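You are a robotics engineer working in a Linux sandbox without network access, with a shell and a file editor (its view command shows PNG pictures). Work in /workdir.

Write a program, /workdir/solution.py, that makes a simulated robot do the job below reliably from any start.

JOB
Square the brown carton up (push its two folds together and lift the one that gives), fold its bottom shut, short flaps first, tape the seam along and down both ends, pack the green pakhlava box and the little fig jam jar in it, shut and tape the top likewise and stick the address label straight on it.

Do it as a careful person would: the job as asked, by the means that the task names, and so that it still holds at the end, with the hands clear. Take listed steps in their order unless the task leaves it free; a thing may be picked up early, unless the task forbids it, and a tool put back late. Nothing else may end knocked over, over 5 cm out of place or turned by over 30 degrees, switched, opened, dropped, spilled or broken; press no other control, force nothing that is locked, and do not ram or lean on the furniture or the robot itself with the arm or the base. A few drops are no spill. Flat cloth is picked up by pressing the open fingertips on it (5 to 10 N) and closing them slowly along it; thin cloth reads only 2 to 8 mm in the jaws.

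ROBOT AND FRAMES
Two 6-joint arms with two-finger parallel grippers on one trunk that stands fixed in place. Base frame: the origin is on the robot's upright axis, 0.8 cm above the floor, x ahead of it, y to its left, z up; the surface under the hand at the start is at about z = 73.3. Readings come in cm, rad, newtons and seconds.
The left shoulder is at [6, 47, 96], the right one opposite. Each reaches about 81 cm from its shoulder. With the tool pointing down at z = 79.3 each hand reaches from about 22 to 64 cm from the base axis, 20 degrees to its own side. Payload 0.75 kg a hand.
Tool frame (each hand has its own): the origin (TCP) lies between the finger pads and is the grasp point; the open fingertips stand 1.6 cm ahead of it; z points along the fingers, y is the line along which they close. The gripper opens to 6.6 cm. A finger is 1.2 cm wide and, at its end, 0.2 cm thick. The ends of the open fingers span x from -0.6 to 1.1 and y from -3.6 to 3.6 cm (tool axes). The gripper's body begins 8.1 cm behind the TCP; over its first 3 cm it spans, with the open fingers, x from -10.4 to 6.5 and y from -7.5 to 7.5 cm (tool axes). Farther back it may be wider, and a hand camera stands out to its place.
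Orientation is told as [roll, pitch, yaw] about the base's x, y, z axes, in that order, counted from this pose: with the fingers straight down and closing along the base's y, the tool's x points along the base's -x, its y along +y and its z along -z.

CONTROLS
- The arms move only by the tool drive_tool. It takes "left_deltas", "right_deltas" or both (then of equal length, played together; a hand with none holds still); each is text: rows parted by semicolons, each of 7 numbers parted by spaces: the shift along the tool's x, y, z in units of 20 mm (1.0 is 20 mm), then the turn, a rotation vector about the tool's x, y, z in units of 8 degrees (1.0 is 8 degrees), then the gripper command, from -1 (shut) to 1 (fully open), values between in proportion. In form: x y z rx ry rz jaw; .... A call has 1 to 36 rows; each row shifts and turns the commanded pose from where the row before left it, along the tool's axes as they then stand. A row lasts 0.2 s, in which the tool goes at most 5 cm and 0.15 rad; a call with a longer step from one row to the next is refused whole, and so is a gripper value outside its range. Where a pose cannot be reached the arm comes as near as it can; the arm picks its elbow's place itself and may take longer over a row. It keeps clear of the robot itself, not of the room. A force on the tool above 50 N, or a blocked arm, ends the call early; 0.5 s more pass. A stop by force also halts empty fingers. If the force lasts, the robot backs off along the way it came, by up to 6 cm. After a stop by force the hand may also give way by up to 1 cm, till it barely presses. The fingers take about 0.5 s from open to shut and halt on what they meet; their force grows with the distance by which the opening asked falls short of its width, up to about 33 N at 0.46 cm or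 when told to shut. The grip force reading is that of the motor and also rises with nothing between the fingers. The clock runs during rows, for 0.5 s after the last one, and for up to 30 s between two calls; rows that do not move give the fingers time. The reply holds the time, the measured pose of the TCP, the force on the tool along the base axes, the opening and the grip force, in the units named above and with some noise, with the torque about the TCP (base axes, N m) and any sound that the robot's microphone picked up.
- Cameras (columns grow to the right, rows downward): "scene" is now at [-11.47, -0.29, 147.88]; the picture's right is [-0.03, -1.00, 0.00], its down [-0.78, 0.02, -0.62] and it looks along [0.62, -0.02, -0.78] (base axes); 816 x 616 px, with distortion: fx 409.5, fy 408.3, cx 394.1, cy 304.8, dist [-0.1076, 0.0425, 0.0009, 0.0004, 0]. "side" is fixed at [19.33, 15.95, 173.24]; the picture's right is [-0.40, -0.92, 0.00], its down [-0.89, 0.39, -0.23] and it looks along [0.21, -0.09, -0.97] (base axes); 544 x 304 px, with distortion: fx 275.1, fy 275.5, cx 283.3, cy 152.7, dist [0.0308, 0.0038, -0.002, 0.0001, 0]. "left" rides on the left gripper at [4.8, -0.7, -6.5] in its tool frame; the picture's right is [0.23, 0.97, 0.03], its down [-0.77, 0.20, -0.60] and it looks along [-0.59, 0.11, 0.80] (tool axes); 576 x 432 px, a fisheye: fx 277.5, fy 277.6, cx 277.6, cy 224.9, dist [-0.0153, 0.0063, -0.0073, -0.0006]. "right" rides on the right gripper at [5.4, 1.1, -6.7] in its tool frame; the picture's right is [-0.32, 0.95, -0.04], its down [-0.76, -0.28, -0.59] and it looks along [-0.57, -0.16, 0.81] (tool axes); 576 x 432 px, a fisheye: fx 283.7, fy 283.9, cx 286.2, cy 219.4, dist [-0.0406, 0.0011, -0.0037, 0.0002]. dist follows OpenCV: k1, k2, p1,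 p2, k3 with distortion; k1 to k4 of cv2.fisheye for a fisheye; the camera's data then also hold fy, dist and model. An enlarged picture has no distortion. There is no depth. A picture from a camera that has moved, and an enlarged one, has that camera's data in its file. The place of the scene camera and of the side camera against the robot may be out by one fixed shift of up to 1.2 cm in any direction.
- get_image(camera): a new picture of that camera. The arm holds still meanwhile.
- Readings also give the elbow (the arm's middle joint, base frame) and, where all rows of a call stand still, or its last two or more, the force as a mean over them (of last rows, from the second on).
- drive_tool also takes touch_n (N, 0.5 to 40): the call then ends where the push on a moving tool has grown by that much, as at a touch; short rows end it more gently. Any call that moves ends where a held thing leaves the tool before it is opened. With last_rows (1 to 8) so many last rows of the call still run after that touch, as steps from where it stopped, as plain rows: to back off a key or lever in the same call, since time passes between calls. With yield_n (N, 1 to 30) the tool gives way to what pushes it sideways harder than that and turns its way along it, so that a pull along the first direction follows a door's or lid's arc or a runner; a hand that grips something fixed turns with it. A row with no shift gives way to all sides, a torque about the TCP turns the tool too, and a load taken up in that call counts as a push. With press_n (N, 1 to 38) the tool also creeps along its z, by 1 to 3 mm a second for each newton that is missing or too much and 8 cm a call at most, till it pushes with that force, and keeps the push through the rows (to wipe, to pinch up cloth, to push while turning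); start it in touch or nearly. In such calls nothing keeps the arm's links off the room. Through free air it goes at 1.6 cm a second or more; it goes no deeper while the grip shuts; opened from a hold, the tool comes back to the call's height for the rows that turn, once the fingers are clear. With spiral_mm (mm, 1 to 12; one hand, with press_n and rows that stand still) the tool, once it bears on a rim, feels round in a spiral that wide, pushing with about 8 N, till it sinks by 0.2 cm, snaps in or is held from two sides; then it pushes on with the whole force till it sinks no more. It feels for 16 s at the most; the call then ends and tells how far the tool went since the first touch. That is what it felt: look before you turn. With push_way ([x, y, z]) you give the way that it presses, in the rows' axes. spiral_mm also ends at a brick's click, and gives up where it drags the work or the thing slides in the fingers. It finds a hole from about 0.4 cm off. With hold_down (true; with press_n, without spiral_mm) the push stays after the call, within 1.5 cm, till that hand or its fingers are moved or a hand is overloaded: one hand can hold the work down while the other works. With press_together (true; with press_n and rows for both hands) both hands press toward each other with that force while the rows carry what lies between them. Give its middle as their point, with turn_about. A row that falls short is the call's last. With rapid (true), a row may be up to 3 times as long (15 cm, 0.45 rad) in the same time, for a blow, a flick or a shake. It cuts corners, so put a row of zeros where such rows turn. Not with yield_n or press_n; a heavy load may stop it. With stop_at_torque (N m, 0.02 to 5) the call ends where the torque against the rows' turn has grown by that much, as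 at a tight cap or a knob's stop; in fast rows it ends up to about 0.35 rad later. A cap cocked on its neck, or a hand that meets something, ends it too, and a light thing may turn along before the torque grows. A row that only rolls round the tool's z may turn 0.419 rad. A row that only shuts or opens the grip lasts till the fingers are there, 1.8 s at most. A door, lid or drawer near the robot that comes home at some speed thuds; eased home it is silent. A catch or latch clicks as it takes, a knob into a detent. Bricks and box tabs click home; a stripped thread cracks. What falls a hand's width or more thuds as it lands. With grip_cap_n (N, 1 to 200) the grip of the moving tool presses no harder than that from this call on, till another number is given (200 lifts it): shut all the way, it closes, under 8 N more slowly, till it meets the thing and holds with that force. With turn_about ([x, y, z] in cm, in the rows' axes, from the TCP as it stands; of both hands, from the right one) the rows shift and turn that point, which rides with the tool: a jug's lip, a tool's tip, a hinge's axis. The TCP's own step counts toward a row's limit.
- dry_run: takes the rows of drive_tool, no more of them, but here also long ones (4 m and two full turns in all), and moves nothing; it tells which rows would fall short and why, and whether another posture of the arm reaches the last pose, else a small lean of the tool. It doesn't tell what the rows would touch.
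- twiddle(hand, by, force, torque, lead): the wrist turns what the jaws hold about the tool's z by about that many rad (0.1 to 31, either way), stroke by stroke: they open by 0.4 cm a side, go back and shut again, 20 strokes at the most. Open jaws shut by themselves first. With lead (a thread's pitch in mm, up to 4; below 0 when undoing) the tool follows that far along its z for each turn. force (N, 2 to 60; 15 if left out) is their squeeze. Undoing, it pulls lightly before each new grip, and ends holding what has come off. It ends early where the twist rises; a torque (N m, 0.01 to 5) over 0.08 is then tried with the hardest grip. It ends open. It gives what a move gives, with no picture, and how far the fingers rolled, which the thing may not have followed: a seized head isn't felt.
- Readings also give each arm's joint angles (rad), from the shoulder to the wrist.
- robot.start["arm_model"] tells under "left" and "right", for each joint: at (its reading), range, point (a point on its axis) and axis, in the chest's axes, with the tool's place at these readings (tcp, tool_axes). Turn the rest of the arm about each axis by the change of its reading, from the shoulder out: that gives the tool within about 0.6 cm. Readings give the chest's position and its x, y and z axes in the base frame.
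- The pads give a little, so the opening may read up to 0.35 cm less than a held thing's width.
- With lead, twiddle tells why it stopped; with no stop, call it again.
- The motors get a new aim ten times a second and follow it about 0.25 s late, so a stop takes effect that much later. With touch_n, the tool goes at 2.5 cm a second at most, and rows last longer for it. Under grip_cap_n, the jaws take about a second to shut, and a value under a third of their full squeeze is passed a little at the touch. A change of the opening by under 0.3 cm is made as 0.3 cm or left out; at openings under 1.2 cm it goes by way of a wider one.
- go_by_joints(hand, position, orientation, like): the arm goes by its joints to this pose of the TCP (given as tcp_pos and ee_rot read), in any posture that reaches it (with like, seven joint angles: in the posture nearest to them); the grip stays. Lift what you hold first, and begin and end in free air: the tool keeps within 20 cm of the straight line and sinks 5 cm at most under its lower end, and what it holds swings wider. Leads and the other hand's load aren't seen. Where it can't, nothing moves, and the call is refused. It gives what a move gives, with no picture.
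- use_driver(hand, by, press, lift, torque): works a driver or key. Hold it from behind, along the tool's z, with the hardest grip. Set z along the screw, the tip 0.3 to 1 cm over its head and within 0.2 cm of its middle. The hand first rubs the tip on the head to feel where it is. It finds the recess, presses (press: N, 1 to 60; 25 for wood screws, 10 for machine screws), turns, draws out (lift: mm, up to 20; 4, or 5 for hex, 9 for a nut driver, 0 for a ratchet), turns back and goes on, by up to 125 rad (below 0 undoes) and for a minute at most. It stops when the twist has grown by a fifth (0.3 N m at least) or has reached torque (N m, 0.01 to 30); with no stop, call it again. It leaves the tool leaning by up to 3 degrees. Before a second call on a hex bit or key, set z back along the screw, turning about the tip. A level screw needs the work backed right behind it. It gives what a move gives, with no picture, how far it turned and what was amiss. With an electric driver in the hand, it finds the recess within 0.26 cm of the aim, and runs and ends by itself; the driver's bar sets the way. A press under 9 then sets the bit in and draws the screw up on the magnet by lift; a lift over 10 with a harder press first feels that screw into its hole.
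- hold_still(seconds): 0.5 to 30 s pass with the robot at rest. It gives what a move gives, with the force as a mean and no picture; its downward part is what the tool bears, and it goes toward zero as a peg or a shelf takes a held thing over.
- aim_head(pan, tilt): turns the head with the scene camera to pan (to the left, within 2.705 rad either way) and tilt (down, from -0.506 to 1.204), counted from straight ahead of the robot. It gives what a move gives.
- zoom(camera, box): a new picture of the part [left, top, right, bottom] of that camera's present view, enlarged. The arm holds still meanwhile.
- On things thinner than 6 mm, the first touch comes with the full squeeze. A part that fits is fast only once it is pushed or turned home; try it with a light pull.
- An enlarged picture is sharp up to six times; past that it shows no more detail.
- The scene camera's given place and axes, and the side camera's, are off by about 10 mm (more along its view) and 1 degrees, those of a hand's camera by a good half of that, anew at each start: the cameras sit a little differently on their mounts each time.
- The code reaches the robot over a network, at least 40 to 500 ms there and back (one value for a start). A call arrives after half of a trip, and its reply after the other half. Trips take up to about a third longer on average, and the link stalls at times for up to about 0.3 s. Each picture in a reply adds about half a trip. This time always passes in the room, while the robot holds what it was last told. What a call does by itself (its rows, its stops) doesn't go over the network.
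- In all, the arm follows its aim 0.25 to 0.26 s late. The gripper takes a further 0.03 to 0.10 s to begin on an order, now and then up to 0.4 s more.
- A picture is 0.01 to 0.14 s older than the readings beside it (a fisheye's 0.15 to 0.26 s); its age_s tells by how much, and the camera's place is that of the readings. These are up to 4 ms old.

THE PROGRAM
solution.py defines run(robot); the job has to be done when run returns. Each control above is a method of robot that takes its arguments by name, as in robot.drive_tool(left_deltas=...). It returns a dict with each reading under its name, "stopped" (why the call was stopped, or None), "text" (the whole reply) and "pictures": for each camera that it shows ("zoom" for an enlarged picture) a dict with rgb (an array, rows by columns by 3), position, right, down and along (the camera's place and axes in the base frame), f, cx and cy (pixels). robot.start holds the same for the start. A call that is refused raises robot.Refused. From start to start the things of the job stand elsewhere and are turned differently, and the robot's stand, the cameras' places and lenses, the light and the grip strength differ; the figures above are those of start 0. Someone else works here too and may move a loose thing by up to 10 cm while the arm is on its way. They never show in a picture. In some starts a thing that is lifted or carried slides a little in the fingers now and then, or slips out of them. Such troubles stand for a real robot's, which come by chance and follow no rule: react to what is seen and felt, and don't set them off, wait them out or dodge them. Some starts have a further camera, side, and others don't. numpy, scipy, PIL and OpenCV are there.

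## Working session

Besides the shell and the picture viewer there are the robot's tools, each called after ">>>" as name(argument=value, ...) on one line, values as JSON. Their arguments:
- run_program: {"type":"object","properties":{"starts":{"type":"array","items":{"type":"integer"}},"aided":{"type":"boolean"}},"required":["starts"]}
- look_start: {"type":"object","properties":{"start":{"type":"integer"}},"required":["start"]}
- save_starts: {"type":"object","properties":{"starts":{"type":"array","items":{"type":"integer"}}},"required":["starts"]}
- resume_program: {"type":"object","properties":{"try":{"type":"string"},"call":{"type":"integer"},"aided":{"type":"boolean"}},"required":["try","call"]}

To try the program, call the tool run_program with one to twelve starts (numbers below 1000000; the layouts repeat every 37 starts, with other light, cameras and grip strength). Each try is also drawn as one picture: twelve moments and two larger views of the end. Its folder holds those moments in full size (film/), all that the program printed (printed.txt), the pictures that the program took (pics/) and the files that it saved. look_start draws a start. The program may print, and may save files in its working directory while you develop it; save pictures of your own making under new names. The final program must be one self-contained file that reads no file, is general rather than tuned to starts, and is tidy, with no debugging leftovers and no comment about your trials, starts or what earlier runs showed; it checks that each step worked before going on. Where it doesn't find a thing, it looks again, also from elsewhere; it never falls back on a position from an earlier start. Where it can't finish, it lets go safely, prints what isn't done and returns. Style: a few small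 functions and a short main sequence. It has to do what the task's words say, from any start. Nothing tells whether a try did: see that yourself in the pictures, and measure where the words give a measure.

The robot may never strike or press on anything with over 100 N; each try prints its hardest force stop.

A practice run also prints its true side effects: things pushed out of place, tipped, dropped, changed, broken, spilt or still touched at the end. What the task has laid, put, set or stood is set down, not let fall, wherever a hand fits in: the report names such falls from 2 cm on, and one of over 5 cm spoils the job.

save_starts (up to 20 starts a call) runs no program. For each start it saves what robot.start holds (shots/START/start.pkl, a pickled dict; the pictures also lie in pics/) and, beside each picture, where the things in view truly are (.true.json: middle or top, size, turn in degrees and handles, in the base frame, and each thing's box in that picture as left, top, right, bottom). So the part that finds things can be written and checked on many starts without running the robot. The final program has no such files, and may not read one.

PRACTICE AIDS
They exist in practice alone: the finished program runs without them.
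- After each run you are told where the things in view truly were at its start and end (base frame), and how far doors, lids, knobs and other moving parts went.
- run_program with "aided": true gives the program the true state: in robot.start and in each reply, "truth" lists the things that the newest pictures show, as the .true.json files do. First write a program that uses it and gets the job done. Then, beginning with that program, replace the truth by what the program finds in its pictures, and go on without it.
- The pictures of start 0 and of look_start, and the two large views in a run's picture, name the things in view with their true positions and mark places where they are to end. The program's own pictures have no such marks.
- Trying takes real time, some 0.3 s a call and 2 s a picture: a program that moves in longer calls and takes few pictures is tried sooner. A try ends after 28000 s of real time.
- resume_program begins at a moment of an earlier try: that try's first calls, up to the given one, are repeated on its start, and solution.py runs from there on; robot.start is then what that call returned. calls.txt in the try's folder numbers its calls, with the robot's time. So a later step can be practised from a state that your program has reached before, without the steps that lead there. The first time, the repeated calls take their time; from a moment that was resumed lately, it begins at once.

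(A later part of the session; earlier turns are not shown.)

```bash
cd /workdir && ls && ls dev
```

```text
bot.sh
dev
last.sh
m.png
mont.py
pics
runs
shots
solution.py
start0
e1.py
e10.py
e11.py
e12.py
e13.py
e14.py
e15.py
e16.py
e17.py
e18.py
e19.py
e2.py
e20.py
e21.py
e22.py
e23.py
e24.py
e25.py
e26.py
e27.py
e28.py
e29.py
e3.py
e30.py
e4.py
e5.py
e6.py
e7.py
e8.py
e9.py
fake.py
gun.py
kin.py
lib0.py
lib1.py
sq.py
sysid.py
top.py
tp.py
up.py
vw.py
```

```bash
cd /workdir && cat dev/lib1.py && cat dev/top.py dev/up.py dev/sq.py
```

```text
import numpy as np, cv2, pickle
from scipy.spatial.transform import Rotation as Rot
DOWN=np.diag([-1.,1.,-1.])
LOG=open('log.txt','w'); REC=open('rec.pkl','wb')
np.set_printoptions(precision=2,suppress=True,linewidth=200)
def log(*a): print(*a,file=LOG,flush=True)
def F(v,n=1): return ','.join('%.*f'%(n,x) for x in v) if v is not None else '-'
def V(*a): return np.array(a,float)
def unit(v): v=np.asarray(v,float); return v/np.linalg.norm(v)
def rot(axis,deg): return Rot.from_rotvec(unit(axis)*np.radians(deg)).as_matrix()
X,Y,Z=np.eye(3)
def frame(z,y):
    z=unit(z); y=unit(np.asarray(y,float)-np.dot(y,z)*z); return np.column_stack([np.cross(y,z),y,z])
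SHOULDER={'left':V(6,47,96),'right':V(6,-47,96)}
QLO=V(-2.96,-1.72,0.125,-2.96,-1.74,-2.96); QHI=V(2.96,1.13,3.01,2.96,2.11,2.96)
UP_LEN,UP_ANG,FORE,HAND=np.hypot(5.955,30),np.arctan2(5.955,30),30.,19.97
def _r(ax,a): return Rot.from_rotvec(ax*a).as_matrix()
TOOL0=np.column_stack([-Z,Y,X])
def sgn(h): return V(-1,1,1,-1,1,-1) if h=='left' else np.ones(6)
def fk(h,q):
    q=np.asarray(q)*sgn(h); A=_r(Z,q[0]); e=SHOULDER[h]+A@_r(Y,q[1]+UP_ANG)@Z*UP_LEN
    B=A@_r(Y,q[1]+q[2]-np.pi/2); w=e+B@X*FORE
    C=B@_r(X,q[3])@_r(Y,q[4])@_r(X,q[5]); return w+C@X*HAND,C@TOOL0,e,w
def ik(h,p,R,near=None,flip=None):
    """returns q, margin (rad; <0 unreachable)"""
    w=p-R[:,2]*HAND-SHOULDER[h]; a=np.arctan2(w[1],w[0]); r=np.hypot(w[0],w[1]); d=np.linalg.norm(w)
    c=(d*d-UP_LEN**2-FORE**2)/(2*UP_LEN*FORE); bend=np.arccos(np.clip(c,-1,1))
    up=np.arctan2(r,w[2])-np.arctan2(FORE*np.sin(bend),UP_LEN+FORE*np.cos(bend))
    C=(_r(Z,a)@_r(Y,up+bend-np.pi/2)).T@R@TOOL0.T
    q5=np.arccos(np.clip(C[0,0],-1,1)); q4=np.arctan2(C[1,0],-C[2,0]); q6=np.arctan2(C[0,1],C[0,2])
    wrap=lambda x:(x+np.pi)%(2*np.pi)-np.pi
    S=[V(a,up-UP_ANG,bend+UP_ANG,wrap(q4+k*np.pi),q5*(1-2*k),wrap(q6+k*np.pi))*sgn(h) for k in(0,1)]
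    if near is not None:
        S=[near+wrap(s-near) for s in S]; q=min(S,key=lambda s:np.abs(s-near).sum())
    else: q=S[flip or 0]
    return q,min((q-QLO).min(),(QHI-q).min(),(59.5-d)/10)
SAG=V(0,2.6,2.7,10,5,0)/1000; DRAG=V(2,3,3,2,4,2.5)/1000; LOAD_DRAG=V(0,1.4,1.4,4,0,0)/1000
def gravity(h,q,load):
    U=lambda q:(lambda p,R,e,w:((.3+load)*p+.7*e+.9*w)[2])(*fk(h,q))
    return (V(*[U(q+d) for d in 1e-4*np.eye(6)])-U(q))*981
class Bot:
    def __init__(s,robot):
        s.r=robot; s.last=robot.start; s.cmd={}; s.raw={}; s.jaw={}; s.n=0; s.dir={}; s.load={}; s.qd={}
        for h in('left','right'):
            s.sync(h); s.jaw[h]=s.last[h+'_gripper_width'] if s.last[h+'_grasp_force']<8 else 0; s.load[h]=0
        if 'RESUME' in globals(): s.__dict__.update(pickle.loads(RESUME))
    def sync(s,h): s.cmd[h]=s.raw[h]=s.pose(h); s.dir[h]=np.zeros(6); s.qd[h]=s.q(h)
    def pose(s,h): return V(*s.last[h+'_tcp_pos']),Rot.from_euler('xyz',s.last[h+'_ee_rot']).as_matrix()@DOWN
    def q(s,h): return np.delete(V(*s.last[h+'_joint angles']),2)
    def call(s,name,**k):
        r=getattr(s.r,name)(**k); s.n+=1
        if 'clock' in r and 'left_tcp_pos' in r: s.last=r
        return r
    def st(s,tag='',hands=('left','right')):
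        for h in hands:
            p,R=s.pose(h); pickle.dump((s.n,tag,h,s.raw[h],{k:v for k,v in s.last.items() if k.startswith(h)}),REC); REC.flush()
            log(s.n,tag,h[0],'p',F(p),'e',F(p-s.cmd[h][0]),'F',F(s.last[h+'_ft_force'],0),'w',s.last[h+'_gripper_width'])
    def move(s,left=None,right=None,v=15,w=35,rest=0,tag='',**kw):
        paths={h:([q] if isinstance(q,tuple) else q) for h,q in(('left',left),('right',right)) if q is not None}
        n=max(len(q) for q in paths.values()); seq={h:[] for h in paths}; v=min(v,17); w=min(w,34)
        cur={h:(*s.cmd[h],s.jaw[h]) for h in paths}
        for i in range(n):
            goal={}; k=1
            for h,q in paths.items():
                g=(tuple(q[min(i,len(q)-1)])+(None,None))[:3]
                goal[h]=tuple(c if a is None else a for a,c in zip(g,cur[h]))
                k=max(k,np.linalg.norm(goal[h][0]-cur[h][0])/(v*.2),np.degrees(Rot.from_matrix(cur[h][1].T@goal[h][1]).magnitude())/(w*.2))
            k=int(np.ceil(k-1e-6))
            for h in paths:
                rv=Rot.from_matrix(cur[h][1].T@goal[h][1]).as_rotvec()
                for j in range(1,k+1):
                    p,R=cur[h][0]+(goal[h][0]-cur[h][0])*j/k,cur[h][1]@Rot.from_rotvec(rv*j/k).as_matrix()
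                    q,m=ik(h,p,R,s.qd[h])
                    if m<0: log('UNREACHABLE',tag,h,i,p,q,m); raise SystemError('reach')
                    if np.abs(q-s.qd[h]).max()>.6: log('fast joint',tag,h,i,s.qd[h],q)
                    s.dir[h]=np.clip(s.dir[h]+(q-s.qd[h])/.003,-1,1); s.qd[h]=q; g=gravity(h,q,s.load[h])
                    seq[h].append((*fk(h,q+g*SAG+s.dir[h]*(DRAG+abs(g)*LOAD_DRAG))[:2],cur[h][2]+(goal[h][2]-cur[h][2])*j/k,(p,R)))
            cur=goal
        for h in seq: seq[h]+=[seq[h][-1]]*rest
        N=len(next(iter(seq.values())))
        for a in range(0,N,36):
            args={}
            for h in seq:
                p,R=s.raw[h]; rows=[]
                for q,Q,j,want in seq[h][a:a+36]:
                    d,r=R.T@(q-p),Rot.from_matrix(R.T@Q).as_rotvec(); k=max(1,np.linalg.norm(d)/4.9,np.linalg.norm(r)/.148)
                    rows.append(' '.join('%.4f'%x for x in[*d/k/2,*np.degrees(r)/k/8,np.clip(j/3.3-1,-1,1)])); p,R=p+R@d/k,R@Rot.from_rotvec(r/k).as_matrix()
                args[h+'_deltas']=';'.join(rows); s.raw[h]=(p,R); s.cmd[h]=want; s.jaw[h]=j
            s.call('drive_tool',**args,**kw)
            s.st(tag,seq)
            extra=[l for l in s.last['text'].split('\n') if not l.startswith(('clock','left_','right_','left joints','right joints','chest','head','stops so'))]
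            if extra: log('   TEXT',extra)
            if 'out of reach' in s.last['text']: raise SystemError('short')
            if s.last['stopped']:
                for h in seq: s.sync(h)
                return False
        return True
    def jpath(s,h,p,R,w=None,flip=None):
        q0=ik(h,*s.cmd[h],s.q(h))[0]
        S=[ik(h,p,R,flip=k) for k in((0,1) if flip is None else (flip,))]
        q1=min(S,key=lambda a:np.abs(a[0]-q0).sum()+100*(a[1]<0))[0]
        n=int(np.abs((q1-q0)*V(1.5,1.5,1.5,1,1,1)).max()/.065)+1
        return [(*fk(h,q0+(q1-q0)*i/n)[:2],w) for i in range(1,n+1)]
    def jump(s,h,p,R,flip=0):
        q,m=ik(h,p,R,flip=flip)
        s.call('go_by_joints',hand=h,position=[float(x) for x in p],orientation=[float(x) for x in Rot.from_matrix(R@DOWN.T).as_euler('xyz')],like=[float(x) for x in np.insert(q,2,0)])
        s.dir[h]=np.sign(q-s.qd[h]); s.qd[h]=q; s.cmd[h]=s.raw[h]=(p,R); s.st('jump',[h])
    def pic(s,cam='scene',box=None):
        r=s.call('get_image',camera=cam) if box is None else s.call('zoom',camera=cam,box=[int(x) for x in box])
        s.truth={t['name']:t for t in r.get('truth',[])}
        pickle.dump({**s.last,'pictures':None,'bot':{k:getattr(s,k) for k in('cmd','raw','jaw','dir','load','qd')},'truth':r.get('truth',[])},open('state%d.pkl'%s.n,'wb'))
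        return r['pictures']['zoom' if box is not None else cam]
    def tr(s,*keys):
        for n,t in s.truth.items():
            if any(k in n for k in keys): log('   ',n,{k:v for k,v in t.items() if k in('centre','top','yaw','tilt','now')})
    def ang(s,tag=''):
        c=s.truth.get('brown carton',{})
        log(' ',s.n,'TRUTH',tag,F(c.get('centre')),c.get('yaw'),c.get('tilt'),' '.join(sorted(''.join(w[0] for w in n.split()[2:4])[::-1]+'=%d'%t['now'] for n,t in s.truth.items() if t.get('now'))))
def tip(R,p,y=0,x=0,z=1.6): return p-R@V(x,y,z)
def sn(d): return np.sin(np.radians(d))
def cs(d): return np.cos(np.radians(d))
def jac(h,q):
    p,R=fk(h,q)[:2]; J=np.zeros((6,6))
    for i in range(6):
        p2,R2=fk(h,q+np.eye(6)[i]*1e-5)[:2]; J[:3,i]=(p2-p)/100/1e-5; J[3:,i]=Rot.from_matrix(R2@R.T).as_rotvec()/1e-5
    return J
def recs(f):
    out=[]; f=open(f,'rb')
    while True:
        try: out.append(pickle.load(f))
        except EOFError: return out
KJ=V(70,265,227,78,45,10.4)
def forced(b,h,pose,Fv):
    q=ik(h,pose[0],pose[1],b.q(h))[0]; p,R=fk(h,q+jac(h,q)[:3].T@Fv/KJ)[:2]; return (p,R)+tuple(pose[2:])
def camR(c): return np.array([c['right'],c['down'],c['along']],float)
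def project(c,P):
    q=(np.asarray(P,float)-c['position'])@camR(c).T; x,y=q[...,0]/q[...,2],q[...,1]/q[...,2]; r2=x*x+y*y; d=c.get('dist')
    if c.get('model')=='fisheye':
        r=np.hypot(q[...,0],q[...,1])+1e-9; t=np.arctan2(r,q[...,2]); k=t*(1+d[0]*t**2+d[1]*t**4+d[2]*t**6+d[3]*t**8)/r; x,y=q[...,0]*k,q[...,1]*k
    elif d is not None:
        k=1+d[0]*r2+d[1]*r2**2+d[4]*r2**3; x,y=x*k+2*d[2]*x*y+d[3]*(r2+2*x*x),y*k+d[2]*(r2+2*y*y)+2*d[3]*x*y
    return np.stack([c['f']*x+c['cx'],c.get('fy',c['f'])*y+c['cy']],-1)
def rectify(c,o,ex,ey,w,h,res):
    i,j=np.meshgrid(np.arange(int(w*res)),np.arange(int(h*res)))
    uv=project(c,o+(i/res-w/2)[...,None]*ex+(j/res-h/2)[...,None]*ey).astype(np.float32)
    return cv2.remap(np.ascontiguousarray(c['rgb']),uv[...,0],uv[...,1],cv2.INTER_LINEAR)
def loadpic(f):
    import json
    c=json.load(open(f[:-4]+'.json')); c['rgb']=cv2.imread(f)[...,::-1].copy()
    for k in('position','right','down','along'): c[k]=V(*c[k])
    return c
def grid(im,w,h,res,step=2):
    im=im.copy()
    for a in np.arange(-(w//2//step)*step,w/2,step):
        x=int((a+w/2)*res); im[::4,x]=(0,255,255); cv2.putText(im,'%g'%a,(x+1,10),0,.35,(0,0,255))
    for a in np.arange(-(h//2//step)*step,h/2,step):
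        y=int((a+h/2)*res); im[y,::4]=(0,255,255); cv2.putText(im,'%g'%-a,(0,y-1),0,.35,(0,0,255))
    return im
def save(f,im): cv2.imwrite(f,np.ascontiguousarray(im[...,::-1]))
def zoomat(b,P,half,cam='scene'):
    c=b.scene; u,v=project(c,P); r=half*c['f']/np.dot(P-c['position'],c['along'])
    return b.pic(cam,[max(u-r,0),max(v-r*.75,0),min(u+r,815),min(v+r*.75,615)])
def tframe(b):
    c=b.truth['brown carton']; u,f=axes(c['yaw']); o=V(*c['centre'])-7.7*f+7.5*cs(87.5)*u+5.05*Z
    return (lambda s,t,z:o+s*u+t*f+z*Z),u,f
def steps(b,L,bias=None,v=5):
    bias=bias or {'left':0*X,'right':0*X}
    for a in L:
        T=dict(zip(('left','right'),a))
        b.move(**{h:(T[h][0]+bias[h],)+T[h][1:] for h in T},v=v)
        for h in T:
            e=bias[h]+T[h][0]-b.pose(h)[0]; bias[h]=e*min(1,4/np.linalg.norm(e))
    return bias
def setup(robot):
    b=Bot(robot)
    def see(tag): b.pic('scene',[210,160,490,370]); b.ang(tag)
    see('start'); return b,see
def uframe(b):
    """origin: middle of the carton at the top of its walls"""
    c=b.truth['brown carton']; u,f=axes(c['yaw']); th=[t['now'] for n,t in b.truth.items() if n.endswith(('left wall','right wall'))]+[90]
    o=V(*c['centre'])+7.7*f+7.5*cs(th[0])*u+5.05*Z
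    return (lambda s,t,z:o+s*u+t*f+z*Z),u,f
def axes(yaw): u=V(cs(yaw),sn(yaw),0); return u,np.cross(Z,u)
def both(b,L,**k): return b.move(left=[a[0] for a in L],right=[a[1] for a in L],**k)
def square(robot):
    b=Bot(robot); T={t['name']:t for t in robot.start['truth']}
    c=T['brown carton']; a=np.radians(c['yaw']); u=V(np.cos(a),np.sin(a),0); f=np.cross(Z,u); zt=c['foot_top_z'][0]
    o=V(*c['centre'][:2],zt)-11*u
    P=lambda s,t,z:o+s*u+t*f+z*Z
    RL=lambda e:frame(u*cs(e)-Z*sn(e),f); RR=lambda e:frame(-u*cs(e)-Z*sn(e),-f)
    b.call('aim_head',pan=-0.2,tilt=0.9)
    def see(tag): b.pic('scene',[200,170,500,395]); b.ang(tag)
    rp=lambda s,z,e=62:(tip(RR(e),P(s,0,z),x=-.5),RR(e),3)
    lp=lambda s,z,e=64:(tip(RL(e),P(s,0,z),x=-.5),RL(e),3)
    b.move(left=lp(-7,12),right=rp(39,15))
    b.move(left=lp(-4,0.),right=rp(38.5,0.5))
    b.move(right=rp(32.5,.7),v=4); see('slid')
    o=o-4*u
    def go(A,v=5):
        L=[];R=[]
        for a in A:
            n=np.interp(a,[2,8,20,40],[18,14,5,1]); d=unit(u*(22+15*cs(a))+Z*15*sn(a))
            L.append(forced(b,'left',lp(0,np.interp(a,[20,70],[.1,.5]),np.interp(a,[20,70],[64,44])),d*n*.55))
            R.append(forced(b,'right',rp(22+15*cs(a),.3+15*sn(a),np.interp(a,[20,70],[62,40])),-d*n))
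        b.move(left=L,right=R,v=v); see(A[-1])
    go([2]); go([8,14,20],3); go([30,40,50,60,70,80,92])
    b.rp,b.lp,b.go=rp,lp,go
    return b,see
def cframe(b):
    c=b.truth['brown carton']; a=np.radians(c['yaw']); u=V(np.cos(a),np.sin(a),0); f=np.cross(Z,u); o=V(*c['centre'])-.2*Z
    return (lambda s,t,z:o+s*u+t*f+z*Z),u,f
```

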